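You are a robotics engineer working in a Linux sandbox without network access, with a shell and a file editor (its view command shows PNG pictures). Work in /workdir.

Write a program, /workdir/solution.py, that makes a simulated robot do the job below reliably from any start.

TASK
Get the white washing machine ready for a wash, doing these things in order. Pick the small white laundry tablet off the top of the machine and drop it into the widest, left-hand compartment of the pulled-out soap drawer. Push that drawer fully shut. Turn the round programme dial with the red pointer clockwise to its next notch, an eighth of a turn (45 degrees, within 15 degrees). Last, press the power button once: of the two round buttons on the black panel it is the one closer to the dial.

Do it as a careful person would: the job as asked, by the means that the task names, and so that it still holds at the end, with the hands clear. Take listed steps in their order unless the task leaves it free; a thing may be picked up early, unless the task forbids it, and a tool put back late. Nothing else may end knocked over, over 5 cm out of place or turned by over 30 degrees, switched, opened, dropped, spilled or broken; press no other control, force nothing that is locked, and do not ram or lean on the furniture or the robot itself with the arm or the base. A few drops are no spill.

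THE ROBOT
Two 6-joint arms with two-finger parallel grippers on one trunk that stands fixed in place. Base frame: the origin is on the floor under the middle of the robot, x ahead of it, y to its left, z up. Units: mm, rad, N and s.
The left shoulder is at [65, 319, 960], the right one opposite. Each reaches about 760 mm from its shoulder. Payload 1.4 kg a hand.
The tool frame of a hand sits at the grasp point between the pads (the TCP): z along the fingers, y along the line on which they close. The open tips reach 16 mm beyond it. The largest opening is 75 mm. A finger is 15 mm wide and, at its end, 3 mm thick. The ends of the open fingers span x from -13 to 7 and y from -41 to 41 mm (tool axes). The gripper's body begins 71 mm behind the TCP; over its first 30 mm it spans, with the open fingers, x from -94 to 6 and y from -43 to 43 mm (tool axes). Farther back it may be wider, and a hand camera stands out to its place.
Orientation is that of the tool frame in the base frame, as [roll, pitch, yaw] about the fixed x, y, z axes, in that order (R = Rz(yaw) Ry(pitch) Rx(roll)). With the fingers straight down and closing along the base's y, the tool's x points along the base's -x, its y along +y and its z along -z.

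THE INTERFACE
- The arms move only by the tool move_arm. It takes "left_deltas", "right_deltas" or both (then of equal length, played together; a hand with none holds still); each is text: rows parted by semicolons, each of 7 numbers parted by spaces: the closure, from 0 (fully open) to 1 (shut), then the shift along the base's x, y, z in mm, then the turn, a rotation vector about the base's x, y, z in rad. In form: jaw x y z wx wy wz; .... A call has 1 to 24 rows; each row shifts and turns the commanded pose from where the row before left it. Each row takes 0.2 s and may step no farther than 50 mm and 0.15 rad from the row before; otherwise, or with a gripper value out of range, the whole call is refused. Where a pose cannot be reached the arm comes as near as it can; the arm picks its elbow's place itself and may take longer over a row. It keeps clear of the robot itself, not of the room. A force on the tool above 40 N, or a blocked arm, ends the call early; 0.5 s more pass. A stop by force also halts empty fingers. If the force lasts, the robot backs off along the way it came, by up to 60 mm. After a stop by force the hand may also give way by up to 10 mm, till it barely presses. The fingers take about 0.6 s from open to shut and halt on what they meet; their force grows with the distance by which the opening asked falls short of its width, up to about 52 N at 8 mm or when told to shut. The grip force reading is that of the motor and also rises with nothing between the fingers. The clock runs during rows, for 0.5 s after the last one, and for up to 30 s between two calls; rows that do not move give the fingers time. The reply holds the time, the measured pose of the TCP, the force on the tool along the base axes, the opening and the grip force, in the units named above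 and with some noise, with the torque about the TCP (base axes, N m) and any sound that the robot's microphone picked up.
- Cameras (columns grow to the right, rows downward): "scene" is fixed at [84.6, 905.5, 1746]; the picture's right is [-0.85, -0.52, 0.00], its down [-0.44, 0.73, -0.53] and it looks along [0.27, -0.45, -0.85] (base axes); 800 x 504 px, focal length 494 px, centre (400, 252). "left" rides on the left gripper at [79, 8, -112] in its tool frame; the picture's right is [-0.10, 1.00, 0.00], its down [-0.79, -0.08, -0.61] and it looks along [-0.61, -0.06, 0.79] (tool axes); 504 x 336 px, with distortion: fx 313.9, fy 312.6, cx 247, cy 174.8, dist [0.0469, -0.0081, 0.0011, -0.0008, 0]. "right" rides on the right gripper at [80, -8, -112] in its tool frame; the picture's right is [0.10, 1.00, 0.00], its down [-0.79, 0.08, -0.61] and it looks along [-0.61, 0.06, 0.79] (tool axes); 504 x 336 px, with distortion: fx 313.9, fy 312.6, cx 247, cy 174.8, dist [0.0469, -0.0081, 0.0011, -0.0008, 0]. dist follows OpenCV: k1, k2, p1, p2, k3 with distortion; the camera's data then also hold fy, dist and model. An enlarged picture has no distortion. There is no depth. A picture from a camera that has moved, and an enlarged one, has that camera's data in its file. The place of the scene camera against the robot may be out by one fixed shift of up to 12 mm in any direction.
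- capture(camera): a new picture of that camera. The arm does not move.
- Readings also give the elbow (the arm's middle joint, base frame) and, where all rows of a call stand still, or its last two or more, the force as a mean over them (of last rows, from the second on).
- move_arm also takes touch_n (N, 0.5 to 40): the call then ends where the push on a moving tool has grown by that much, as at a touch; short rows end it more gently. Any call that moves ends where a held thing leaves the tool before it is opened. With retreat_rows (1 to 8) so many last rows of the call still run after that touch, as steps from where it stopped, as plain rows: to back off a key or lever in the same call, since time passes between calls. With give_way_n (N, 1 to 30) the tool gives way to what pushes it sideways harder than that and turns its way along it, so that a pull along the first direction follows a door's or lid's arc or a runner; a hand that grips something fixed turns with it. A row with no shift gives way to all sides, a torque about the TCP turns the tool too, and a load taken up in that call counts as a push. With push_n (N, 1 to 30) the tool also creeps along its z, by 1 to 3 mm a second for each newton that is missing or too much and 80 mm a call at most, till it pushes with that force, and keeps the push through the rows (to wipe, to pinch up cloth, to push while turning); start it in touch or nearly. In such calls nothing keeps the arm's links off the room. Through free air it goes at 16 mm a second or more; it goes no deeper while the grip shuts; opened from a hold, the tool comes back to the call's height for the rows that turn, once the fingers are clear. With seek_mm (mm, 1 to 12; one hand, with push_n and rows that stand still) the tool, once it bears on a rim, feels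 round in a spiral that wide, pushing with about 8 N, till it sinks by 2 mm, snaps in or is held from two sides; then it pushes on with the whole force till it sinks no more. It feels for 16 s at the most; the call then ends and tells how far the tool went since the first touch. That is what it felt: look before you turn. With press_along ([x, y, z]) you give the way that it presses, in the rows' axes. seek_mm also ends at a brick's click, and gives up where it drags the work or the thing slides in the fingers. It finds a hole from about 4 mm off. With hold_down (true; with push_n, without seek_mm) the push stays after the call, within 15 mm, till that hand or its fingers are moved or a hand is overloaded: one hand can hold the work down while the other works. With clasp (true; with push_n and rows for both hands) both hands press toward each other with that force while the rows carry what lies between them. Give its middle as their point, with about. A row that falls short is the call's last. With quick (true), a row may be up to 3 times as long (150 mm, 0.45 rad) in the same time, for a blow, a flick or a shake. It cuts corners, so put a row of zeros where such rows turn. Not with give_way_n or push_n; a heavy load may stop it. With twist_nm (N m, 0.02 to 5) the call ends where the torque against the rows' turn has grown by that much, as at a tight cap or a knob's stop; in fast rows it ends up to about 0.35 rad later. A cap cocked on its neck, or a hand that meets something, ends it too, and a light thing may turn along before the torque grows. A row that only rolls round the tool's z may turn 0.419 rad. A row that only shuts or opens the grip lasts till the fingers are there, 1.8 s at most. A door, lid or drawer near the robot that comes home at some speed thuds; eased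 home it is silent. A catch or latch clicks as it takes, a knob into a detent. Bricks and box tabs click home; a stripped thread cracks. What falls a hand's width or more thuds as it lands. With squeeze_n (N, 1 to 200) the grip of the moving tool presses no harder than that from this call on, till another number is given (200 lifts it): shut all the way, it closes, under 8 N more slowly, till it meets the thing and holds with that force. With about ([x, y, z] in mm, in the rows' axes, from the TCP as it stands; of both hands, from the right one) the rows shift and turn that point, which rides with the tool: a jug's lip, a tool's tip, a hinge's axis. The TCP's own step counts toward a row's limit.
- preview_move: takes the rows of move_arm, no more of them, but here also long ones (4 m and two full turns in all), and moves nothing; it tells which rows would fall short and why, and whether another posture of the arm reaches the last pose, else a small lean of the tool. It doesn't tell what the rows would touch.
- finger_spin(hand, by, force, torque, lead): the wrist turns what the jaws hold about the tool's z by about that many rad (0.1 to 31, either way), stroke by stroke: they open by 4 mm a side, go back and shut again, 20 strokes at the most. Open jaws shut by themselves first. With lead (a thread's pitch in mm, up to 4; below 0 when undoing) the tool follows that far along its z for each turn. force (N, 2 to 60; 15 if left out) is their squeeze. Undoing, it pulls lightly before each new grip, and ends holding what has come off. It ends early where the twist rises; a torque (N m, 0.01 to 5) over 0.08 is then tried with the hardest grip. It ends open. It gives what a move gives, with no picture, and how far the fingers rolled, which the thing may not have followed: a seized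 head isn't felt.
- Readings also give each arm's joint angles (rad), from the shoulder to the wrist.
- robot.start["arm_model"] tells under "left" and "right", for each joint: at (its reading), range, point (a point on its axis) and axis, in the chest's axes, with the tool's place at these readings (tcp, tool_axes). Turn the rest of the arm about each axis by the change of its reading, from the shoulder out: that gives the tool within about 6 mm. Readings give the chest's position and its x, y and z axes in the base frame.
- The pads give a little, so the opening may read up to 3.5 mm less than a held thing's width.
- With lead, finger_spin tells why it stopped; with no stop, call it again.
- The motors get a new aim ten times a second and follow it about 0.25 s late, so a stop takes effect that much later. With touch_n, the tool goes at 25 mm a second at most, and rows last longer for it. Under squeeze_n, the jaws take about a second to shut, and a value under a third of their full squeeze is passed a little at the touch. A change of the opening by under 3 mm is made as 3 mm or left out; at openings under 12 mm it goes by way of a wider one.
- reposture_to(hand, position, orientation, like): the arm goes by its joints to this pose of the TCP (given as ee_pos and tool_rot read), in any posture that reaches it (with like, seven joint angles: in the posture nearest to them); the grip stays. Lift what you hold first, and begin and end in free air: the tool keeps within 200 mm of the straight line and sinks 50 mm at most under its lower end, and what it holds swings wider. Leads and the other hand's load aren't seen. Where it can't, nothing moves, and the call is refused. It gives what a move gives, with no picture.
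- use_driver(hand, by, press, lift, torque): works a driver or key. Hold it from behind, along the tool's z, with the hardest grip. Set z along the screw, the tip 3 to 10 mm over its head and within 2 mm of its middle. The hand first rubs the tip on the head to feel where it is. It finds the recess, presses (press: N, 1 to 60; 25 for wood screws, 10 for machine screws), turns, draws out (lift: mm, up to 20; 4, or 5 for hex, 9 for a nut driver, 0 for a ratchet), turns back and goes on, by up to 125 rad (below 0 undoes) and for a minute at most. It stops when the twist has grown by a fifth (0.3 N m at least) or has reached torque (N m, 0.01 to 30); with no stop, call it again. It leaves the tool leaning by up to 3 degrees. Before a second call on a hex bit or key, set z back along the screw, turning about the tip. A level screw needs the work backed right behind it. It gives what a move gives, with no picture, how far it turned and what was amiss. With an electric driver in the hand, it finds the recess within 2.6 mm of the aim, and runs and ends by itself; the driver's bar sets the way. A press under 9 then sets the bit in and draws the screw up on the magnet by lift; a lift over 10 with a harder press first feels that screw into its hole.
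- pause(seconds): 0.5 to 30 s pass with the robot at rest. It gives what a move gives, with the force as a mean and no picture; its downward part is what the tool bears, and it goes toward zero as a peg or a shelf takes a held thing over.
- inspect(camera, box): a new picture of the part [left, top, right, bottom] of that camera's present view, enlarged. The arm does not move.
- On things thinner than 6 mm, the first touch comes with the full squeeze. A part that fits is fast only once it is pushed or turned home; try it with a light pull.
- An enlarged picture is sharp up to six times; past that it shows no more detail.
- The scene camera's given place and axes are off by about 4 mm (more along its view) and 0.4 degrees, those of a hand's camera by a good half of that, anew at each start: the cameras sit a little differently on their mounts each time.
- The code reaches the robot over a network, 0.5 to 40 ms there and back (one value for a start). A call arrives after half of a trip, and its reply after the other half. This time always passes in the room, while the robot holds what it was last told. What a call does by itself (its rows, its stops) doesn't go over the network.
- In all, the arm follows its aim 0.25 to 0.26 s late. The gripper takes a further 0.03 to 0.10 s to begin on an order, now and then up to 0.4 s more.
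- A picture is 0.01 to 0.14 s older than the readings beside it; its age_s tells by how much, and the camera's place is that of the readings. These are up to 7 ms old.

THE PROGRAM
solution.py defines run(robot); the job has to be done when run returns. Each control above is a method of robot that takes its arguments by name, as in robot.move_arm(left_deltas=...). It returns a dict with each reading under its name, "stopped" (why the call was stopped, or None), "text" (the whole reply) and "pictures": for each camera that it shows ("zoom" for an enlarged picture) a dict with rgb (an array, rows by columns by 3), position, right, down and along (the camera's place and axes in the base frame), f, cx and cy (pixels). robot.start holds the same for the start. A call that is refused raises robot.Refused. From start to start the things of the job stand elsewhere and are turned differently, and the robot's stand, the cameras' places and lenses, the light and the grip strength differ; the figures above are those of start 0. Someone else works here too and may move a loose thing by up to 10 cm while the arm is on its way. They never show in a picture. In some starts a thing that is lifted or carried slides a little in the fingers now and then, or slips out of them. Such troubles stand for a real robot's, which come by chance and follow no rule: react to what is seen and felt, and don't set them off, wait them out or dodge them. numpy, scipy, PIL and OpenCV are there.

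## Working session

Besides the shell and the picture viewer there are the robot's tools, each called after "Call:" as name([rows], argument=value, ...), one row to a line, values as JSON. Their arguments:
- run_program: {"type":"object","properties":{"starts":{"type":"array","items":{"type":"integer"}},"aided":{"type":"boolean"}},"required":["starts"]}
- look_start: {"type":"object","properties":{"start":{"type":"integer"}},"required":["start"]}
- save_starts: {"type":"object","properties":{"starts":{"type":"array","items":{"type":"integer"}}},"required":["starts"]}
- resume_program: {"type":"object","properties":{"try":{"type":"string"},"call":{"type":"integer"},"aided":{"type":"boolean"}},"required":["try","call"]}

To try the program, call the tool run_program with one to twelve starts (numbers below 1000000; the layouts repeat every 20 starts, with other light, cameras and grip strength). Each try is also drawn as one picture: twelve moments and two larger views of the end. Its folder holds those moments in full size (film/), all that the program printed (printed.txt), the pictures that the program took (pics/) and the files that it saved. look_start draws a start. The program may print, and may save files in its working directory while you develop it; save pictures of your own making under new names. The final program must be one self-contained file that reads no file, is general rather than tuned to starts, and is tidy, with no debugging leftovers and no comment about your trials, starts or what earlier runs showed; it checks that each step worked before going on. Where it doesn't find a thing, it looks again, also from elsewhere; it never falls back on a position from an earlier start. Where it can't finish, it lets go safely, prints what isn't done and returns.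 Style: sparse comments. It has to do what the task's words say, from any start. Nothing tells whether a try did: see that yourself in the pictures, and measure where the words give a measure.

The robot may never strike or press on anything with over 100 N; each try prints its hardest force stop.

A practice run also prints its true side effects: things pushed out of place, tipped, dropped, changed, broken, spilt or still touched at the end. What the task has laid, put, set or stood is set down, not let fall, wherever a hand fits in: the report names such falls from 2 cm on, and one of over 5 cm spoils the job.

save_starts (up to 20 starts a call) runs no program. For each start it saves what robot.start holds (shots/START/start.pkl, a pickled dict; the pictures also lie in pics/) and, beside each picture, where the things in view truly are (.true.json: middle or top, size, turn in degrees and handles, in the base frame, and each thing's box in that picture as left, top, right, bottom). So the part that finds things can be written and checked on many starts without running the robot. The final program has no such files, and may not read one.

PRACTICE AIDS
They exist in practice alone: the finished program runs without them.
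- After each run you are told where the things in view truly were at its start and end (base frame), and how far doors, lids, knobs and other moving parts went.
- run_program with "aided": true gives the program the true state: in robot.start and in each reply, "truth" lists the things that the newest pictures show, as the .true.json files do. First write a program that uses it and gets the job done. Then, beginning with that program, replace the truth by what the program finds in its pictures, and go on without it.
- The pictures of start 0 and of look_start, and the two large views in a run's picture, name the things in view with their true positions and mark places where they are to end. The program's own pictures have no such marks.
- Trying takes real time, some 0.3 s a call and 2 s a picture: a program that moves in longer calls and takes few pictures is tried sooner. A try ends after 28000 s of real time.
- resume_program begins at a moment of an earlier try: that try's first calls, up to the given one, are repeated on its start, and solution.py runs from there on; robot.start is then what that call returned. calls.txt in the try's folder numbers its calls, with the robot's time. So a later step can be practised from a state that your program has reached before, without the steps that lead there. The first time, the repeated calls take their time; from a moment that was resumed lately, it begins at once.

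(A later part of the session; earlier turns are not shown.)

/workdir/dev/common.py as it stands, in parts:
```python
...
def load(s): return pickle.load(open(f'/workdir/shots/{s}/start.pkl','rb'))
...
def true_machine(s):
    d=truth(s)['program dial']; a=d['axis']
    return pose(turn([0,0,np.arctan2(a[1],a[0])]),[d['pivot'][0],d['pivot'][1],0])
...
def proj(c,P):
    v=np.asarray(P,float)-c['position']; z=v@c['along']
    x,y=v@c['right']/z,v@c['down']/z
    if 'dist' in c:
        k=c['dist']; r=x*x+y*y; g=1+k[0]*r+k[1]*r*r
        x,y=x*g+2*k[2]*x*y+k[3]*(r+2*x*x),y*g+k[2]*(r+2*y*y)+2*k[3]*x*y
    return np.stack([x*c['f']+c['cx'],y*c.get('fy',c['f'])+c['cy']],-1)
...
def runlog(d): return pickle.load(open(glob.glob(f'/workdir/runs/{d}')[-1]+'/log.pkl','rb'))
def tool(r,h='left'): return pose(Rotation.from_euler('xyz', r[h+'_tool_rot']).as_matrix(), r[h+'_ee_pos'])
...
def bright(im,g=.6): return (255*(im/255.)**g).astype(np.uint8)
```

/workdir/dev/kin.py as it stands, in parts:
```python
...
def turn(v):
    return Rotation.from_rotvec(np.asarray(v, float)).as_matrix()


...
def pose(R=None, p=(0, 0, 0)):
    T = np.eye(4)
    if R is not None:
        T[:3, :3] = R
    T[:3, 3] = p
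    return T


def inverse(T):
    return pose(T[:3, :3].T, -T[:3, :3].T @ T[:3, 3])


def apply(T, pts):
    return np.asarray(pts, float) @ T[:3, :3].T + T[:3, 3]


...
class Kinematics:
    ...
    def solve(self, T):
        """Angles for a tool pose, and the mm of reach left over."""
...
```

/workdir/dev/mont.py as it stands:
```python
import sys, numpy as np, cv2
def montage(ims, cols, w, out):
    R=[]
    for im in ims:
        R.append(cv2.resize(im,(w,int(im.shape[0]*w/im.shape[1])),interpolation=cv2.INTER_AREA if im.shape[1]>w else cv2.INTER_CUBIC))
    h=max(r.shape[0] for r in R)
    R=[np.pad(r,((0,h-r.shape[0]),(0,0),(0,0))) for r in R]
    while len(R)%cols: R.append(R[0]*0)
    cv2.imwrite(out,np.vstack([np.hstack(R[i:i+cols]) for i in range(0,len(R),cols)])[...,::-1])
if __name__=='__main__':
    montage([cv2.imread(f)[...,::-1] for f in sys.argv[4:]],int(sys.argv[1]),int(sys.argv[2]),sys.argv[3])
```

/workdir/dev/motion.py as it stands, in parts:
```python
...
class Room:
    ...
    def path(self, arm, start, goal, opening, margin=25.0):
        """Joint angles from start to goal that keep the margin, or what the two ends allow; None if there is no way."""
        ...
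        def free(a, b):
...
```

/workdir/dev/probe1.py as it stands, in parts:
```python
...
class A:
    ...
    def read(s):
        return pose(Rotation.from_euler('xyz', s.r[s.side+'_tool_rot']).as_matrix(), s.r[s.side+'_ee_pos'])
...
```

View /tmp/a.png

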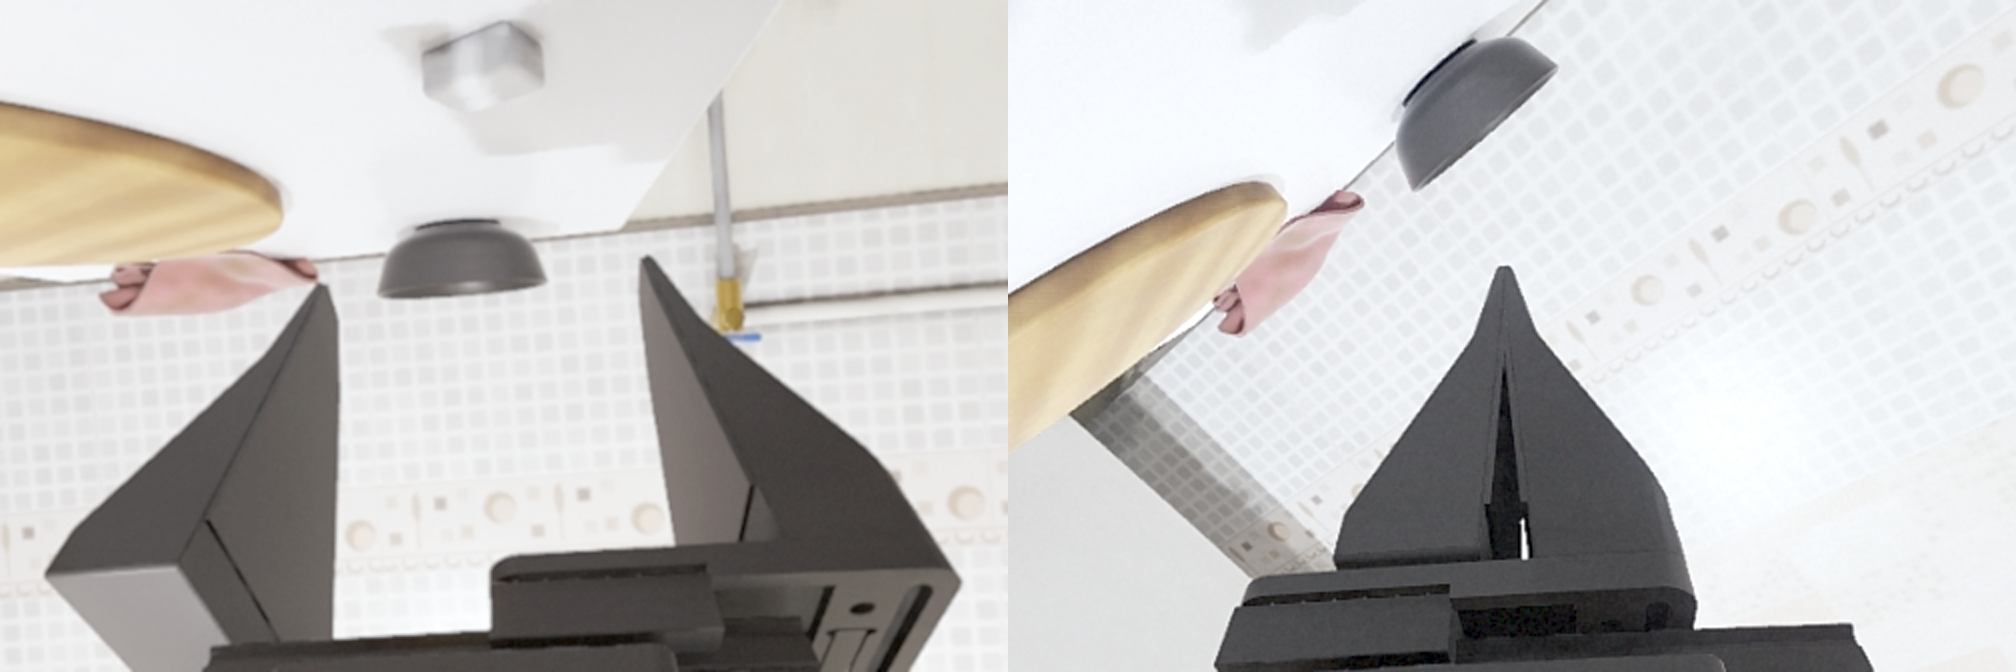

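```bash
cd /workdir/dev && python3 -c "
from common import *
V=[r for t,r in runlog('005_start19') if t=='view']; L=runlog('004_start15')
c1,T1=V[0]['pic'],V[0]['read']; c2,T2=L[-1][1]['pictures']['left'],tool(L[-3][1])
for s,a,b in [(1,(648,257),(500,267)),(1,(690,308),(525,332)),(1,(882,460),(657,492)),(1,(961,580),(685,597)),(-1,(323,284),(494,267)),(-1,(270,352),(465,338)),(-1,(83,522),(337,515)),(-1,(46,574),(327,568))]:
    r=least_squares(lambda p:np.r_[proj(c1,apply(T1,p+[0,s*37.5,0]))-np.array(a)/2,proj(c2,apply(T2,p))-np.array(b)/2],[0,0,0.]); print(s,r.x,r.fun)
for s,a in [(1,(641,265)),(1,(643,330)),(1,(675,545)),(-1,(330,290)),(-1,(339,330)),(-1,(333,640))]:
    r=least_squares(lambda p:np.r_[proj(c1,apply(T1,[p[0],s*37.5,p[1]]))-np.array(a)/2],[0,0.]); print(s,r.x)
print(proj(c2,apply(T2,[[7,0,16],[4,0,16],[0,0,16],[0,0,0]]))*2)
"
cat > vision.py <<'EOF'


class View:
    """A picture with its camera, placed in the frame that `frame` maps into the base frame."""

    def __init__(self, picture, frame=np.eye(4)):
        self.rgb = np.ascontiguousarray(picture["rgb"])
        axes = np.array([picture["right"], picture["down"], picture["along"]], float).T
        self.camera = inverse(frame) @ pose(Rotation.from_matrix(axes).as_matrix(), picture["position"])
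        self.f = np.array([picture["f"], picture.get("fy", picture["f"])], float)
        self.centre = np.array([picture["cx"], picture["cy"]]) - 0.5
        self.dist = picture.get("dist")
        self.size = np.array(self.rgb.shape[1::-1])
        self.light = np.log(self.rgb.astype(np.float32).mean(2) + 25)
        self.free = np.ones(self.rgb.shape[:2], np.uint8)

    def pixels(self, v):
        """Pixels of points given in the camera's axes."""
        xy = v[..., :2] / np.maximum(v[..., 2:], 1.0)
        if self.dist is not None:
            r2 = np.minimum((xy ** 2).sum(-1, keepdims=True), 2.0)
            xy = xy * (1 + self.dist[0] * r2 + self.dist[1] * r2 * r2)
        return xy * self.f + self.centre

    def project(self, pts):
        return self.pixels(apply(inverse(self.camera), pts))

    def sample(self, image, uv):
        return ndimage.map_coordinates(image, [uv[..., 1], uv[..., 0]], order=1, mode="nearest")

    def shows(self, uv, border=3):
        inside = ((uv > border) & (uv < self.size - 1 - border)).all(-1)
        ij = np.clip(uv, 0, self.size - 1).astype(int)
        return inside & (self.free[ij[..., 1], ij[..., 0]] > 0)

    def hide_fingers(self, tool, width):
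        """Mask the gripper; tool is the hand's pose in the view's frame."""
        mask = np.zeros_like(self.free)
        tip = [(7, 0, 17), (7, 3, 17), (-8, 0, 17), (7, 8, -8), (7, 0, -55), (-60, 0, -55)]
        root = [(7, 7, -8), (7, 0, -8), (7, 28, -45), (7, 29, -60), (-10, 29, -75), (-60, 0, -75), (7, 0, -60)]
        parts = [np.array(p) * (1, s, 1) + (0, s * width / 2, 0) for p in (tip, root) for s in (-1, 1)]
        parts.append([(x, y, z) for x, z in ((7, -54), (7, -90), (-60, -90)) for y in (-50, 50)])
        for part in parts:
            cv2.fillConvexPoly(mask, cv2.convexHull(self.project(apply(tool, part)).astype(np.int32)), 1)
        reach = 2 * int(self.f[0] / 40) + 1
        self.free = 1 - cv2.dilate(mask, cv2.getStructuringElement(cv2.MORPH_ELLIPSE, (reach, reach)))


def line(a, b, kind=0, step=8.0):
    """Samples of an edge: place, direction, kind. Kind 0 is any step in brightness, 1 is brighter on the left
    (as seen going from a to b), 2 is a thin bright ridge."""
    a, b = np.array(a, float), np.array(b, float)
    length = np.linalg.norm(b - a)
    n = max(int(length / step), 2)
    return np.array([[*(a + (b - a) * (i + 0.5) / n), *((b - a) / length), kind] for i in range(n)])


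def ring(centre, radius, kind=0, n=20):
    """Samples of a circle on the machine's front; kind 1 is brighter inside."""
    a = np.arange(n) * 2 * np.pi / n
    out = np.c_[0 * a, -np.cos(a), np.sin(a)]
    return np.c_[centre + radius * out, 0 * a, np.sin(a), np.cos(a), np.full(n, kind)]


def unhidden(pts, eye, boxes):
    """Which points are not hidden from the eye by these boxes."""
    lo, hi = np.array(boxes, float).transpose(1, 0, 2)
    d = (eye - pts)[:, None] + 1e-6
    a, b = (lo - pts[:, None]) / d, (hi - pts[:, None]) / d
    enter, leave = np.minimum(a, b).max(2), np.maximum(a, b).min(2)
    return ~((enter < leave) & (leave > 0) & (enter < 1)).any(1)


def moved(x, pivot):
    """The motion by x[:3] mm and x[3:] degrees about a pivot."""
    R = turn(np.radians(x[3:]))
    return pose(R, pivot - R @ pivot + x[:3])


class Matcher:
    """Finds the small motion of a model that lays its edges onto those of a view."""
    BINS = 16

    def __init__(self, view, faint=0.012):
        self.view, self.faint = view, faint
        light = cv2.GaussianBlur(view.light, (0, 0), 1.0)
        self.smooth = light
        gx, gy = cv2.Sobel(light, cv2.CV_32F, 1, 0) / 8, cv2.Sobel(light, cv2.CV_32F, 0, 1) / 8
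        size = np.hypot(gx, gy) + 1e-9
        rows, cols = np.indices(size.shape, np.float32)
        beside = [cv2.remap(size, cols + s * gx / size, rows + s * gy / size, cv2.INTER_LINEAR) for s in (-1, 1)]
        self.strength = size ** 2 / (size ** 2 + faint ** 2) * (size >= np.maximum(*beside)) * view.free
        self.angle = np.arctan2(gy, gx)
        self.maps = {}

    def near(self, blur):
        """Per edge direction, how near each pixel is to such an edge: first with the sign of the step, then without."""
        if blur not in self.maps:
            shrink = max(int(blur / 1.5), 1)
            k = np.arange(-int(2.5 * blur / shrink), int(2.5 * blur / shrink) + 1)
            bell = np.exp(-0.5 * (k * shrink / blur) ** 2).astype(np.float32)
            maps = []
            for b in range(self.BINS):
                off = (self.angle - b * 2 * np.pi / self.BINS + np.pi) % (2 * np.pi) - np.pi
                m = (self.strength * np.exp(-0.5 * (off / 0.25) ** 2)).astype(np.float32)
                m = cv2.resize(m, None, fx=1 / shrink, fy=1 / shrink, interpolation=cv2.INTER_AREA) * shrink
                maps.append(cv2.sepFilter2D(m, -1, bell, bell) / bell.sum())
            maps = np.array(maps)
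            maps = np.minimum(np.concatenate([maps, maps + np.roll(maps, self.BINS // 2, 0)]), 1.0)
            self.maps[blur] = maps - 0.5 * np.tile(maps[:self.BINS].mean(0), (2 * self.BINS, 1, 1)), shrink
        return self.maps[blur]

    def normals(self, edges):
        uv = self.view.project(edges[:, :3])
        t = self.view.project(edges[:, :3] + 0.5 * edges[:, 3:6]) - uv
        t /= np.linalg.norm(t, axis=1, keepdims=True) + 1e-9
        return uv, np.c_[t[:, 1], -t[:, 0]]

    def scores(self, edges, motions, pivot, blur):
        """Mean match of the edges under each motion."""
        maps, shrink = self.near(blur)
        n = self.normals(edges)[1]
        bins = np.round(np.arctan2(n[:, 1], n[:, 0]) / (2 * np.pi) * self.BINS).astype(int) % self.BINS
        bins += self.BINS * (edges[:, 6] != 1)
        R = Rotation.from_rotvec(np.radians(motions[:, 3:])).as_matrix()
        C = inverse(self.view.camera)
        v = (edges[:, :3] - pivot) @ (C[:3, :3] @ R).transpose(0, 2, 1) + apply(C, pivot + motions[:, :3])[:, None]
        uv = self.view.pixels(v.astype(np.float32))
        ij = np.clip((uv + 0.5) / shrink, 0, np.array(maps.shape[:0:-1]) - 1).astype(int)
        return np.where(self.view.shows(uv, 0), maps[bins, ij[..., 1], ij[..., 0]], 0.2).mean(1)

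    def search(self, edges, pivot, sigma, blurs, keep=6):
        """A few likely motions, found by drawing many and narrowing down on the best."""
        rng = np.random.default_rng(1)
        edges = edges[::len(edges) // 150 + 1]
        x = rng.normal(0, 1, (4000, 6))
        for i, blur in enumerate(blurs):
            for _ in range(3):
                worth = self.scores(edges, x * sigma, pivot, blur) - 0.003 * (x ** 2).sum(1)
                best = x[np.argsort(-worth)[:60]]
                steps = best[rng.integers(60, size=900)] - best[rng.integers(60, size=900)]
                steps = steps * rng.uniform(0, 0.6, (900, 1)) + rng.normal(0, 0.05 * 0.7 ** i, (900, 6))
                x = np.vstack([best, np.tile(best, (15, 1)) + steps])
        return best[[0, *rng.integers(1, 60, keep - 1)]] * sigma

    def offsets(self, edges, reach):
        """For each sample: its pixel and normal, the way along the normal to the picture's edge, and that edge's worth."""
        uv, n = self.normals(edges)
        s = np.arange(-reach - 2, reach + 2.01, 0.5)
        t = np.c_[-n[:, 1], n[:, 0]]
        across = np.mean([self.view.sample(self.smooth, (uv + k * t)[:, None] + s[:, None] * n[:, None])
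                          for k in (-1.5, 0, 1.5)], 0)
        slope = (across[:, 5:-3] - across[:, 3:-5])
        ridge = (across[:, 4:-4] - np.maximum(across[:, :-8], across[:, 8:]))
        kind = edges[:, 6:7]
        response = np.where(kind == 0, abs(slope), np.where(kind == 1, slope, ridge)).clip(0)
        s = s[4:-4]
        peak = response == ndimage.maximum_filter1d(response, 5, axis=1)
        peak[:, [0, -1]] = False
        worth = peak * response / (response + self.faint) * np.exp(-0.5 * (s / reach) ** 2)
        j, i = np.clip(worth.argmax(1), 1, len(s) - 2), np.arange(len(uv))
        a, b, c = response[i, j - 1], response[i, j], response[i, j + 1]
        way = s[j] + 0.25 * np.clip((c - a) / np.maximum(2 * b - a - c, 1e-6), -2, 2)
        return uv, n, way, (worth.max(1) > 0) * b ** 2 / (b ** 2 + self.faint ** 2) * self.view.shows(uv)

    def refine(self, edges, pivot, sigma, x, reaches=(5, 4, 3, 3), slop=1.0):
        """Returns the motion, the share of the edges in view that it matches, and how many those are."""
        def placed(x):
            T = moved(x, pivot)
            return np.c_[apply(T, edges[:, :3]), edges[:, 3:6] @ T[:3, :3].T, edges[:, 6]]

        for reach in reaches:
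            uv, n, way, worth = self.offsets(placed(x), reach * slop)
            J = np.array([((self.view.project(placed(x + d * 0.05)[:, :3]) - uv) * n).sum(1) / 0.05 for d in np.eye(6)]).T
            dx = np.zeros(6)
            for _ in range(5):
                w = worth / (1 + ((way - J @ dx) / (0.35 * reach * slop)) ** 2) ** 2 / (2.5 * slop) ** 2
                dx = np.linalg.solve(J.T @ (J * w[:, None]) + np.diag(1 / sigma ** 2), J.T @ (w * way) - x / sigma ** 2)
            x = x + dx
        uv, n, way, worth = self.offsets(placed(x), 3 * slop)
        good = worth * np.exp(-0.5 * (way / (1.3 * slop)) ** 2)
        return x, good.sum() / max(self.view.shows(uv).sum(), 1), good.sum()

    def fit(self, edges, pivot, sigma, blurs=(12, 6, 3), slop=1.0):
        sigma = np.array(sigma, float)
        starts = [np.zeros(6), *self.search(edges, pivot, sigma, blurs)]
        found = [self.refine(edges, pivot, sigma, x, slop=slop) for x in starts]
        return max(found, key=lambda f: f[2] / len(edges) - 0.003 * ((f[0] / sigma) ** 2).sum())
EOF
```

```text
1 [ 0.24  0.71 24.58] [-0.07 -0.83  0.07  0.84]
1 [-2.43  5.82  2.65] [ 0.2   2.54 -0.21 -2.6 ]
1 [ -6.24  26.43 -40.5 ] [ 0.24  4.66 -0.27 -4.81]
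1 [ -4.85  25.93 -61.82] [ 0.05  1.46 -0.06 -1.52]
-1 [8.99 0.09 9.79] [-0.07 -0.88  0.07  0.87]
-1 [  7.72  -5.72 -13.52] [ 0.01  0.18 -0.01 -0.18]
-1 [  5.33 -23.99 -51.28] [ 0.23  2.96 -0.21 -2.95]
-1 [  6.97 -22.9  -61.21] [ 0.29  3.72 -0.25 -3.7 ]
1 [-4.64 28.4 ]
1 [-20.3  21.6]
1 [-49.14 -23.7 ]
-1 [ 4.92 12.95]
-1 [-5.13 10.86]
-1 [-44.66 -44.32]
[[494.64 262.58]
 [495.88 273.68]
 [497.5  288.05]
 [497.73 326.97]]
```

```bash
cd /workdir/dev && python3 - <<'EOF'
s=open('vision.py').read()
s=s.replace("""        tip = [(7, 0, 17), (7, 3, 17), (-8, 0, 17), (7, 8, -8), (7, 0, -55), (-60, 0, -55)]
        root = [(7, 7, -8), (7, 0, -8), (7, 28, -45), (7, 29, -60), (-10, 29, -75), (-60, 0, -75), (7, 0, -60)]
""","""        tip = [(5, 0, 17), (5, 2, 17), (-13, 0, 16), (4, 6, -5), (4, 0, -55), (-48, 0, -34), (-60, 0, -60)]
        root = [(4, 6, -5), (4, 0, -5), (2, 25, -45), (2, 26, -61), (-30, 26, -75), (-60, 0, -75), (4, 0, -60)]
""").replace("((7, -54), (7, -90), (-60, -90))","((2, -56), (7, -90), (-60, -90))")
open('vision.py','w').write(s)
EOF
cat > bundle.py <<'EOF'
from common import *
exec(open('motion.py').read()); exec(open('vision.py').read())
P0=dict(xf=0,zl=832,yl=299,yr=-299,xb=499,zw=813,w0=94,w1=136,w2=180,w3=267,px0=-189,px1=-171,pz1=822,pz0=727,py0=77,py1=293,lx=-215,ly0=125,ly1=244,lz=765,
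 cx=-3,cz1=818,cz0=728,cy1=68,by1=-105,bz1=812,bz0=730,by0=-275,bx=-3.5,dx=-22,dr=20,dR=24,db=27,ux=-5,ur=7.5,fz=741,zt=849,xt=1)
if os.path.exists('P.json'): P0.update(json.load(open('P.json')))
def model(p):
    g=type('P',(),p); E={}
    E['front']=line((g.xt,-290,g.zt),(g.xt,290,g.zt),0,12)
    E['lidlow']=line((g.xf,90,g.zl),(g.xf,280,g.zl),1 if 0 else 0,10)
    E['left']=line((10,g.yl,g.zt),(490,g.yl,g.zt),0,15); E['right']=line((10,g.yr,g.zt),(490,g.yr,g.zt),0,15)
    E['back']=line((g.xb,-290,g.zt),(g.xb,290,g.zt),0,20)
    for i,w in enumerate((g.w0,g.w1,g.w2,g.w3)): E[f'w{i}']=line((-158,w,g.zw),(-2,w,g.zw),2,8)
    E['ptf']=line((g.px0,85,g.pz1),(g.px0,285,g.pz1),0,10); E['ptb']=line((g.px1,85,g.pz1),(g.px1,285,g.pz1),0,10)
    E['pb']=line((g.px0,85,g.pz0),(g.px0,285,g.pz0),0,10)
    E['ps0']=line((g.px0+2,g.py0,735),(g.px0+2,g.py0,815)); E['ps1']=line((g.px0+2,g.py1,735),(g.px0+2,g.py1,815))
    E['lip']=line((g.lx,130,g.lz),(g.lx,240,g.lz),0,10)
    E['lip0']=line((-212,g.ly0,g.lz),(-192,g.ly0,g.lz),0,6);E['lip1']=line((-212,g.ly1,g.lz),(-192,g.ly1,g.lz),0,6)
    E['ct']=line((g.cx,-280,g.cz1),(g.cx,60,g.cz1),0,12); E['cb']=line((g.cx,-100,g.cz0),(g.cx,60,g.cz0),0,10); E['cl']=line((g.cx,g.cy1,735),(g.cx,g.cy1,812))
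    E['bl']=line((g.bx,g.by1,733),(g.bx,g.by1,809),1,5); E['bt']=line((g.bx,-108,g.bz1),(g.bx,-262,g.bz1),1,7); E['bb']=line((g.bx,-255,g.bz0),(g.bx,-108,g.bz0),1,7)
    E['br']=line((g.bx,g.by0,805),(g.bx,g.by0,785),1,5)
    E['face']=ring(np.array([g.dx,0,776]),g.dr,0,20); E['rim']=ring(np.array([g.dx+2,0,776]),g.dR,0,20)
    E['pow']=ring(np.array([g.ux,-155,760]),g.ur,1,12); E['sta']=ring(np.array([g.ux,-260,760]),g.ur,1,12)
    names=sum([[k]*len(v) for k,v in E.items()],[])
    return np.vstack(list(E.values())),np.array(names)
OCC=[((4,-296,0),(495,296,846)),((-186,80,729),(-174,290,819)),((-170,93.5,738),(0,94.5,810)),((-170,266.5,738),(0,267.5,810)),((-170,94,738),(0,267,741)),((-19,-17,759),(0,17,793)),((-213,127,755),(-189,241,763)),((60,-210,850),(280,10,866))]
def views():
    out=[]
    for s in (3,4,19):
        M=true_machine(s)
        for t,r in runlog(f'005_start{s}'):
            if t=='view':
                v=View(r['pic'],M); T=inverse(M)@r['read']; v.hide_fingers(T,r['width']); out.append((s,v,T[:3,3],[6,6,6,3,3,3],r))
    L=runlog('002_start8'); M=true_machine(8)
    for h,m in zip([r for t,r in L if t=='hand'],[r for t,r in L if t=='move']):
        v=View(h['pictures']['zoom'],M); T=inverse(M)@tool(m); v.hide_fingers(T,75); out.append((8,v,T[:3,3],[6,6,6,3,3,3],None))
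    for s in (20,22,26,30,34,36):
        v=View(runlog(f'003_start{s}')[1][1]['pictures']['zoom'],true_machine(s%20)); out.append((s,v,v.camera[:3,3],[8,8,8,.3,.3,.3],None))
    for s in (0,2,8,10,13,14,15,17,18):
        v=View(load(s)['pictures']['scene'],true_machine(s)); out.append((s,v,v.camera[:3,3],[8,8,8,.3,.3,.3],None))
    return out
def draw(v,E,T,s=1.5,flip=False):
    im=cv2.resize(bright(v.rgb,.8),None,fx=s,fy=s); im[cv2.resize(v.free,im.shape[1::-1])==0]//=2
    for u in v.project(apply(T,E[:,:3])):
        if abs(u).max()<2000: cv2.circle(im,(int((u[0]+.5)*s),int((u[1]+.5)*s)),1,(0,255,0),-1)
    return im[::-1,::-1] if flip else im
def sel(v,E):
    uv=v.project(E[:,:3]); z=apply(inverse(v.camera),E[:,:3])[:,2]
    return unhidden(E[:,:3],v.camera[:3,3],OCC)&(z>40)&((uv>-25)&(uv<v.size+25)).all(1)
if __name__=='__main__':
    V=views(); E,names=model(P0); X=[]; Ms=[]
    for s,v,piv,sig,r in V:
        m=Matcher(v); k=sel(v,E); t=time.time()
        x,share,n=m.fit(E[k],piv,sig,slop=1.5); X.append(x); Ms.append(m)
        print(s,x,round(share,2),round(n),round(time.time()-t,1))
    pickle.dump(X,open('X.pkl','wb'))
    montage([draw(v,E[sel(v,E)],moved(x,piv),1,True) for (s,v,piv,sig,r),x in zip(V[:27],X)][2:],5,400,'/tmp/a.png')
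EOF
python3 bundle.py
```

```text
3 [-0.99 -1.91 -2.79  2.32  5.12 -1.91] 0.8 35 0.2
3 [ 0.11  0.2   0.77  1.02 -0.04 -2.24] 0.67 30 0.2
3 [ 0.02  1.83 -0.18  2.89  1.28 -1.1 ] 0.53 63 0.3
3 [-4.24  4.66  2.14  3.29  1.83 -2.29] 0.68 79 0.3
3 [-7.42  0.15  2.39  3.26  1.39 -2.  ] 0.7 68 0.3
3 [-1.94  2.83  4.57  2.87  1.03 -1.81] 0.67 165 0.3
3 [-3.97  2.29  1.74  4.23  0.62 -0.37] 0.73 109 0.3
3 [-3.67 -1.87  2.93  3.05 -0.73 -1.23] 0.66 109 0.3
3 [-2.86  2.17 -0.81  4.13  0.27 -0.05] 0.68 64 0.3
4 [ 0.19 -0.13  1.48  1.54 -1.99 -0.86] 0.75 35 0.2
4 [ 0.1   0.72  5.46  1.01 -2.13 -0.73] 0.95 41 0.2
4 [ 3.38  5.53  6.12  1.05 -0.29  0.15] 0.78 96 0.3
4 [-0.32  2.72  5.86  2.34 -0.3   0.3 ] 0.69 71 0.3
4 [-2.92  4.06 -0.56  0.41  0.34  0.58] 0.72 196 0.3
4 [-1.75 -1.23  4.48  1.42  0.06  0.96] 0.68 176 0.3
4 [-4.96 -1.5   3.68 -0.03 -1.25  0.48] 0.71 98 0.3
4 [-1.36 -1.61  3.41  0.72 -1.41 -0.32] 0.72 110 0.3
4 [ 0.8  -3.98  5.43 -0.06  0.07 -1.27] 0.68 68 0.3
19 [ 0.46 -2.21 -1.44 -0.76 -1.82  0.88] 0.74 43 0.2
19 [-0.01  0.44  0.99 -1.52 -1.82  0.9 ] 0.79 46 0.2
19 [ 9.15  0.57 -0.03 -0.84 -0.04  1.6 ] 0.72 107 0.3
19 [ 3.83 -2.22  0.81 -0.51 -0.38  1.1 ] 0.7 67 0.3
19 [ 5.12 -1.11 -0.46 -1.07 -0.73  1.36] 0.68 198 0.4
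19 [ 3.16 -0.3   8.44 -2.4   0.63  1.26] 0.66 183 0.3
19 [-3.15 -6.56  6.69 -1.85 -0.92  2.44] 0.66 103 0.3
19 [-3.32  2.83  9.65  4.77 -4.82  0.67] 0.68 118 0.3
19 [-2.46 -6.08 12.39  3.21 -0.84 -0.18] 0.45 62 0.3
8 [ 3.24  3.72 -3.73 -0.82  1.35 -0.54] 0.76 214 0.3
8 [ 1.    0.8  -0.29 -0.07  1.51 -0.64] 0.66 180 0.3
8 [ 0.2  -1.45 -1.88 -0.26  0.61 -0.06] 0.71 125 0.3
8 [ 0.83  1.82 -2.31  0.64  1.44  0.65] 0.66 133 0.3
8 [-0.15  3.18 -0.78 -0.19  1.1  -0.14] 0.65 170 0.3
8 [ 4.43  3.5  -5.3  -0.78  0.64 -1.14] 0.67 94 0.3
8 [ 5.75 -0.7  -0.78  0.1   3.01 -0.87] 0.63 69 0.3
20 [ 9.61 -3.01 -5.79 -0.04 -0.17  0.21] 0.67 149 0.5
22 [-1.55  0.74  5.26 -0.06  0.03  0.02] 0.65 149 0.5
26 [ 4.01 -5.44 -3.14 -0.04  0.03 -0.02] 0.69 172 0.5
30 [ 0.5   0.74  2.76  0.01  0.03 -0.01] 0.62 141 0.5
34 [-4.88  3.75 -5.15  0.17  0.1   0.12] 0.65 142 0.5
36 [-3.54  1.39 -0.4  -0.03  0.09  0.18] 0.68 160 0.5
0 [ 0.14  8.53  2.53  0.05 -0.06 -0.11] 0.78 359 0.6
2 [-10.01   4.85   4.7   -0.13   0.11   0.03] 0.73 343 0.5
8 [-13.84   3.98   8.68  -0.08   0.11   0.08] 0.75 342 0.5
10 [ 0.05 -2.07 -4.66  0.11 -0.22  0.12] 0.81 398 0.5
13 [-6.88 -2.6  -0.4  -0.21  0.15  0.03] 0.81 379 0.5
14 [ 3.69 -7.08  8.77  0.1   0.13 -0.02] 0.74 343 0.5
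15 [ 1.64 -0.33  3.77 -0.19 -0.02  0.38] 0.8 382 0.5
17 [-0.18 -4.92  7.18 -0.19 -0.11 -0.15] 0.74 345 0.5
18 [-0.97  5.55 11.87 -0.22 -0.26  0.11] 0.74 338 0.5
```

View /tmp/a.png

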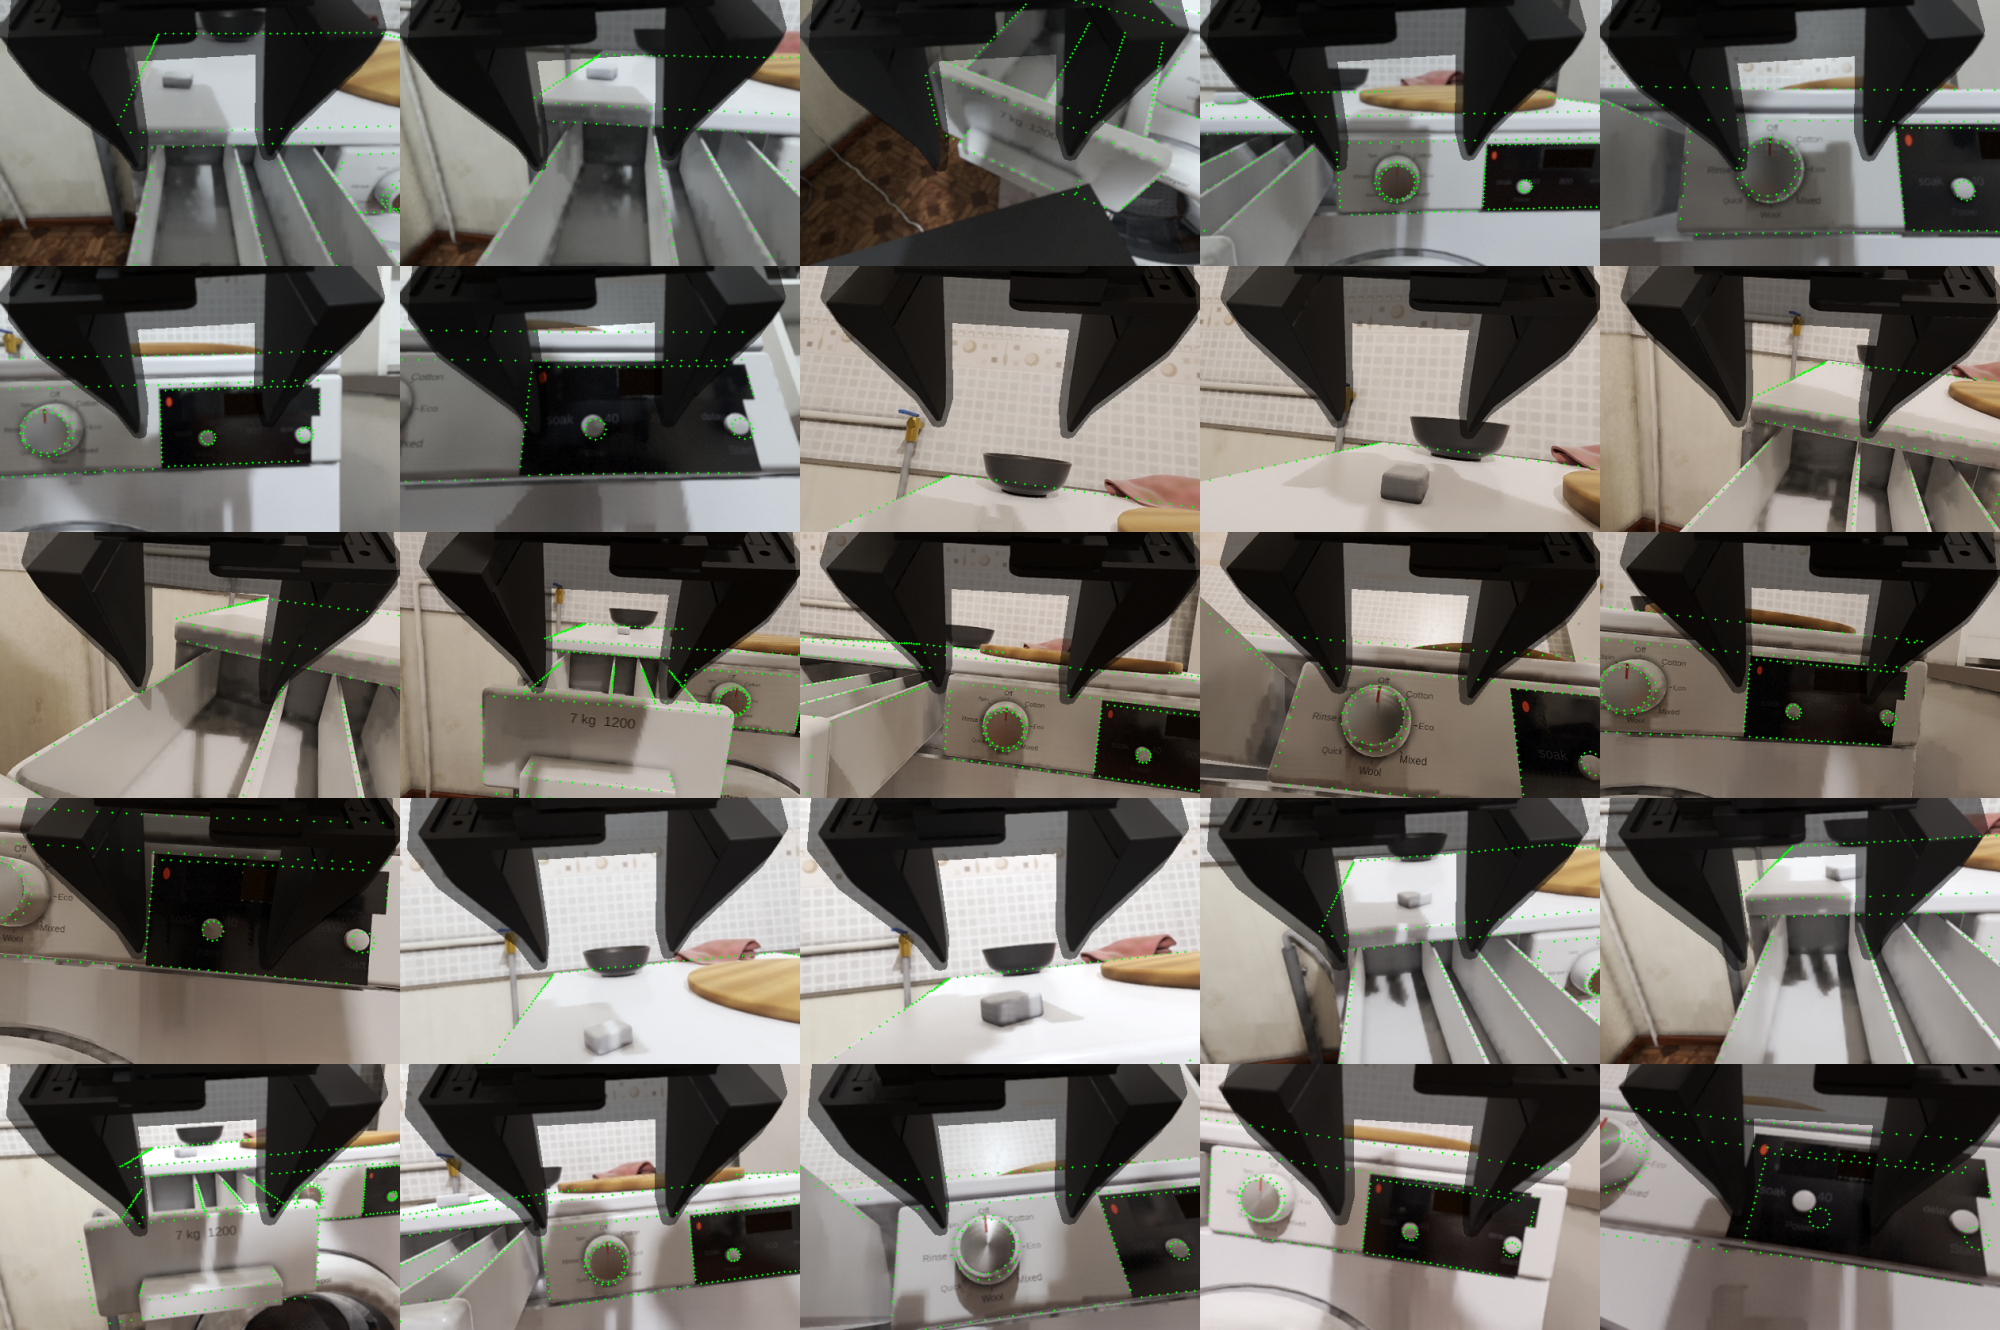

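```bash
cd /workdir/dev && cat > bundle2.py <<'EOF'
from bundle import *
V=views(); X=np.array(pickle.load(open('X.pkl','rb'))); X[26]=X[25]
Ms=[Matcher(v[1]) for v in V]; keys=list(P0); p=np.array([P0[k] for k in keys],float); p0=p.copy()
E0,names=model(P0); n0=len(E0)
def mod(p):
    E,_=model(dict(zip(keys,p))); assert len(E)==n0; return E
def placed(E,x,piv):
    T=moved(x,piv); return np.c_[apply(T,E[:,:3]),E[:,3:6]@T[:3,:3].T,E[:,6]]
X[26]=Ms[26].refine(E0[sel(V[26][1],E0)],V[26][2],np.array(V[26][3],float),X[26],(12,8,5,4,3),1.5)[0]
for it,reach in enumerate([7,7,6,6,5,5,4,4,4,3,3,3]):
    E=mod(p); dE=np.array([mod(p+d*.01)[:,:3]-E[:,:3] for d in np.eye(len(p))])*100
    N=len(p)+6*len(V); H=np.zeros((N,N)); g=np.zeros(N); stat={}
    for i,((s,v,piv,sig,r),m) in enumerate(zip(V,Ms)):
        k=unhidden(E[:,:3],apply(inverse(moved(X[i],piv)),v.camera[:3,3]),OCC)&sel(v,E); e=placed(E[k],X[i],piv)
        uv,n,way,w=m.offsets(e,reach)
        Jx=np.array([((v.project(placed(E[k],X[i]+d*.05,piv)[:,:3])-uv)*n).sum(1)/.05 for d in np.eye(6)]).T
        Jp=np.array([((v.project(e[:,:3]+d[k]*.05)-uv)*n).sum(1)/.05 for d in dE]).T
        J=np.c_[Jp,Jx]; ww=w/(1+(way/(.4*reach))**2)**2/2.5**2; idx=np.r_[np.arange(len(p)),len(p)+6*i+np.arange(6)]
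        H[np.ix_(idx,idx)]+=J.T@(J*ww[:,None]); g[idx]+=J.T@(ww*way)
        H[idx[-6:],idx[-6:]]+=1/np.array(sig)**2; g[idx[-6:]]-=X[i]/np.array(sig)**2
        for nm,a,b,sh in zip(names[k],way,w,v.shows(uv)):
            if sh: stat.setdefault((nm,i<34),[]).append(b*np.exp(-.5*(a/1.3)**2))
    H[np.arange(len(p)),np.arange(len(p))]+=1/6**2; g[:len(p)]-=(p-p0)/6**2
    d=np.linalg.solve(H,g); p+=d[:len(p)]; X+=d[len(p):].reshape(-1,6)
sd=np.sqrt(np.diag(np.linalg.inv(H)))
print(' '.join(f'{k}={a:.1f}({s:.1f})' for k,a,s in zip(keys,p,sd)))
print(' '.join(f'{nm}:{np.mean(stat.get((nm,True),[0])):.2f}/{np.mean(stat.get((nm,False),[0])):.2f}' for nm in dict.fromkeys(names)))
json.dump(dict(zip(keys,p)),open('P.json','w')); pickle.dump(list(X),open('X.pkl','wb'))
for (s,v,piv,sig,r),x in list(zip(V,X))[:27]:
    M=true_machine(s); R=(inverse(M)@r['read'])[:3,:3]
    print(s,r['side'][0],'base',-M[:3,:3]@x[:3],-M[:3,:3]@x[3:],'tool',-R.T@x[:3],-R.T@x[3:],np.degrees(r['q']).round())
EOF
python3 bundle2.py >/dev/null; python3 bundle2.py
```

```text
xf=1.4(0.9) zl=829.2(0.4) yl=294.1(0.6) yr=-304.9(1.0) xb=501.8(1.6) zw=814.0(0.4) w0=96.0(0.4) w1=138.1(0.4) w2=182.0(0.4) w3=266.7(0.5) px0=-191.6(0.9) px1=-171.3(0.9) pz1=821.1(0.6) pz0=733.4(1.0) py0=79.3(0.6) py1=289.2(0.8) lx=-217.5(0.9) ly0=125.0(0.6) ly1=245.3(0.6) lz=767.0(0.7) cx=-0.8(1.0) cz1=820.5(0.2) cz0=726.8(0.3) cy1=73.5(0.4) by1=-106.3(0.3) bz1=814.6(0.3) bz0=727.3(0.3) by0=-279.6(0.7) bx=-1.6(1.0) dx=-22.0(0.9) dr=20.3(0.1) dR=24.0(0.2) db=27.0(6.0) ux=-4.2(1.0) ur=8.6(0.2) fz=741.0(6.0) zt=846.2(0.3) xt=-2.2(0.9)
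front:0.66/0.66 lidlow:0.88/0.90 left:0.79/0.92 right:0.64/0.95 back:0.62/0.70 w0:0.57/0.82 w1:0.85/0.95 w2:0.72/0.88 w3:0.59/0.83 ptf:0.47/0.83 ptb:0.71/0.89 pb:0.39/0.78 ps0:0.93/0.49 ps1:0.95/0.72 lip:0.68/0.93 lip0:0.71/0.91 lip1:0.77/0.88 ct:0.70/0.56 cb:0.69/0.63 cl:0.70/0.63 bl:0.98/0.91 bt:0.85/0.90 bb:0.81/0.72 br:0.84/0.75 face:0.80/0.88 rim:0.59/0.66 pow:0.78/0.65 sta:0.62/0.46
3 l base [ 2.3  -1.57  0.97] [ 1.3  -4.77  2.12] tool [-0.82 -2.73 -0.76] [ 1.57 -4.28 -2.85] [62. 39. 45. 77. -5. 17.]
3 l base [ 3.14 -3.59 -3.63] [-1.01 -0.7   2.33] tool [ 2.51 -4.79  2.58] [-0.52  0.24 -2.57] [ 62.  32.  73.  37. -11.  14.]
3 l base [ 3.87 -0.15 -2.1 ] [-1.82 -2.51  2.86] tool [-1.75 -2.85  2.87] [ 1.89 -0.49 -3.74] [65. 11. 97. 53. -7. 19.]
3 l base [ 5.71  0.97 -2.75] [-2.05 -3.08  2.35] tool [-2.24 -4.08  4.41] [ 2.07 -0.12 -3.86] [ 65.   7. 114.  30.  -5.  10.]
3 l base [ 6.56  2.79 -3.56] [-0.53 -2.92  3.26] tool [-4.38 -5.57  3.65] [ 2.91 -0.28 -3.3 ] [ 71.  -5. 124.  61.  -0.  -4.]
3 l base [ 2.56 -3.74  0.49] [-2.42 -2.21  2.91] tool [ 0.32 -4.46 -0.9 ] [ 0.65  0.13 -4.34] [ 16. -11. 134.  20.  18. -23.]
3 l base [ 3.36 -0.01 -1.6 ] [-2.76 -2.61  0.54] tool [ 0.48 -2.37  2.83] [ 1.12  0.11 -3.67] [ 13.  30. 144. -55.  29. -16.]
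3 l base [ 0.42  0.95 -0.53] [-3.22 -1.49  1.16] tool [-0.23  0.37  1.08] [ 1.31  1.22 -3.27] [ -9.  21. 118.   7.  38. -41.]
3 l base [ 4.27 -2.64 -4.23] [-0.6  -4.74  0.79] tool [ 3.81 -4.85  2.24] [ 0.23 -2.95 -3.84] [ -6.  52. 117. -56.  48. -18.]
4 r base [-1.53 -1.4  -5.52] [0.19 2.41 0.5 ] tool [ 5.04 -2.09  2.23] [ 0.21  1.85 -1.62] [  9.  56.  33.  38. -47.  30.]
4 r base [-1.32 -1.39 -9.27] [0.64 2.18 0.39] tool [ 8.2  -1.96  4.32] [ 0.03  2.15 -0.82] [  4.  62.  29.  35. -33.  22.]
4 r base [-0.27 -3.78 -6.62] [-0.62  1.79 -0.46] tool [ 2.74 -3.17  6.37] [ 1.46  1.12 -0.63] [ 22.  62.  22.  73. -33.  49.]
4 r base [-0.66 -0.48 -6.7 ] [-1.27  2.39 -0.63] tool [ 4.13 -0.63  5.31] [ 2.13  1.62 -0.73] [ 20.  60.  33.  62. -24.  40.]
4 r base [ 2.08 -5.81 -1.31] [-1.14  0.84 -0.56] tool [-3.41 -2.67  4.58] [ 1.43 -0.21 -0.48] [ 41.  47.  54.  75. -40.  84.]
4 r base [-0.74 -2.29 -1.47] [ 0.19  1.53 -0.02] tool [ 0.41 -2.14  1.78] [ 0.63  1.22 -0.71] [ 22.  12. 115.  28. -45.  57.]
4 r base [ 2.97 -1.25 -4.15] [ 0.22  1.46 -0.1 ] tool [3.61 1.2  3.62] [ 0.26  1.18 -0.86] [ 18.  46. 131. -66. -62.  19.]
4 r base [-0.87  1.23 -4.65] [0.56 1.03 0.11] tool [4.54 0.04 1.81] [ 0.24  1.05 -0.48] [  2.  -2. 145.   4. -40.  43.]
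4 r base [ 0.44  4.45 -5.26] [1.73 1.4  0.24] tool [5.94 3.46 0.68] [-0.33  2.22  0.04] [-14.  30. 143. -43. -25.  19.]
19 l base [-0.05 -0.74 -1.07] [ 0.66  1.82 -1.19] tool [ 0.91 -0.74  0.58] [0.58 1.82 1.23] [ 0. 53. 35. 38. -0. -0.]
19 l base [ 0.13 -1.98 -3.69] [ 0.76  1.83 -0.94] tool [ 3.14 -1.98  1.95] [0.43 1.83 1.13] [ 0. 65. 26. 29. -0.  0.]
19 l base [-7.14  1.73 -2.07] [-0.13  0.85 -1.88] tool [ 7.24  1.73 -1.68] [1.03 0.85 1.57] [ 3. 56. 30. 65. -2.  3.]
19 l base [-5.07  4.04 -2.07] [-0.25  1.03 -1.72] tool [ 4.75  4.85 -0.36] [0.9  1.07 1.45] [ 3. 56. 37. 57.  3. -6.]
19 l base [-6.18  3.82  1.38] [ 0.26  1.18 -1.39] tool [ 3.9   3.85 -4.97] [0.67 1.18 1.25] [ -1.  13. 112.  16.   1.  -1.]
19 l base [-5.26 -0.14 -1.61] [1.58 1.86 0.11] tool [ 4.63 -0.19 -2.96] [-1.1   1.87  1.11] [-24.  36.  82.  15.  18. -16.]
19 l base [-2.64  6.44 -8.48] [ 2.34  0.89 -1.29] tool [ 8.79  6.47 -1.07] [0.84 0.9  2.53] [-26.  62.  81. -42.  25.  -5.]
19 r base [  4.86  -8.77 -11.3 ] [-3.85  5.24  1.05] tool [ 5.47 -8.92 10.9 ] [ 1.71  5.27 -3.57] [ 31.  51.  64.  19. -23.  22.]
19 r base [  8.51  -1.87 -13.5 ] [-3.5   3.52 -4.07] tool [11.76 -1.98 10.77] [ 4.64  3.54 -2.69] [ 29.  74.  62. -34. -28.   6.]
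```

Call:
save_starts(starts=[40,41,42,43,44,45,46,47,48,49,50,51,52,53,54,55,56,57,58,59])

```text
shots/40: start.pkl, pics/000_scene.true.json, pics/000_right.true.json, pics/000_left.true.json
shots/41: start.pkl, pics/000_scene.true.json, pics/000_right.true.json, pics/000_left.true.json
shots/42: start.pkl, pics/000_scene.true.json, pics/000_right.true.json, pics/000_left.true.json
shots/43: start.pkl, pics/000_scene.true.json, pics/000_right.true.json, pics/000_left.true.json
shots/44: start.pkl, pics/000_scene.true.json, pics/000_right.true.json, pics/000_left.true.json
shots/45: start.pkl, pics/000_scene.true.json, pics/000_right.true.json, pics/000_left.true.json
shots/46: start.pkl, pics/000_scene.true.json, pics/000_right.true.json, pics/000_left.true.json
shots/47: start.pkl, pics/000_scene.true.json, pics/000_right.true.json, pics/000_left.true.json
shots/48: start.pkl, pics/000_scene.true.json, pics/000_right.true.json, pics/000_left.true.json
shots/49: start.pkl, pics/000_scene.true.json, pics/000_right.true.json, pics/000_left.true.json
shots/50: start.pkl, pics/000_scene.true.json, pics/000_right.true.json, pics/000_left.true.json
shots/51: start.pkl, pics/000_scene.true.json, pics/000_right.true.json, pics/000_left.true.json
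shots/52: start.pkl, pics/000_scene.true.json, pics/000_right.true.json, pics/000_left.true.json
shots/53: start.pkl, pics/000_scene.true.json, pics/000_right.true.json, pics/000_left.true.json
shots/54: start.pkl, pics/000_scene.true.json, pics/000_right.true.json, pics/000_left.true.json
shots/55: start.pkl, pics/000_scene.true.json, pics/000_right.true.json, pics/000_left.true.json
shots/56: start.pkl, pics/000_scene.true.json, pics/000_right.true.json, pics/000_left.true.json
shots/57: start.pkl, pics/000_scene.true.json, pics/000_right.true.json, pics/000_left.true.json
shots/58: start.pkl, pics/000_scene.true.json, pics/000_right.true.json, pics/000_left.true.json
shots/59: start.pkl, pics/000_scene.true.json, pics/000_right.true.json, pics/000_left.true.json
```

Call:
save_starts(starts=[60,61,62,63,64,65,66,67,68,69,70,71,72,73,74,75,76,77,78,79])

```text
shots/60: start.pkl, pics/000_scene.true.json, pics/000_right.true.json, pics/000_left.true.json
shots/61: start.pkl, pics/000_scene.true.json, pics/000_right.true.json, pics/000_left.true.json
shots/62: start.pkl, pics/000_scene.true.json, pics/000_right.true.json, pics/000_left.true.json
shots/63: start.pkl, pics/000_scene.true.json, pics/000_right.true.json, pics/000_left.true.json
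shots/64: start.pkl, pics/000_scene.true.json, pics/000_right.true.json, pics/000_left.true.json
shots/65: start.pkl, pics/000_scene.true.json, pics/000_right.true.json, pics/000_left.true.json
shots/66: start.pkl, pics/000_scene.true.json, pics/000_right.true.json, pics/000_left.true.json
shots/67: start.pkl, pics/000_scene.true.json, pics/000_right.true.json, pics/000_left.true.json
shots/68: start.pkl, pics/000_scene.true.json, pics/000_right.true.json, pics/000_left.true.json
shots/69: start.pkl, pics/000_scene.true.json, pics/000_right.true.json, pics/000_left.true.json
shots/70: start.pkl, pics/000_scene.true.json, pics/000_right.true.json, pics/000_left.true.json
shots/71: start.pkl, pics/000_scene.true.json, pics/000_right.true.json, pics/000_left.true.json
shots/72: start.pkl, pics/000_scene.true.json, pics/000_right.true.json, pics/000_left.true.json
shots/73: start.pkl, pics/000_scene.true.json, pics/000_right.true.json, pics/000_left.true.json
shots/74: start.pkl, pics/000_scene.true.json, pics/000_right.true.json, pics/000_left.true.json
shots/75: start.pkl, pics/000_scene.true.json, pics/000_right.true.json, pics/000_left.true.json
shots/76: start.pkl, pics/000_scene.true.json, pics/000_right.true.json, pics/000_left.true.json
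shots/77: start.pkl, pics/000_scene.true.json, pics/000_right.true.json, pics/000_left.true.json
shots/78: start.pkl, pics/000_scene.true.json, pics/000_right.true.json, pics/000_left.true.json
shots/79: start.pkl, pics/000_scene.true.json, pics/000_right.true.json, pics/000_left.true.json
```

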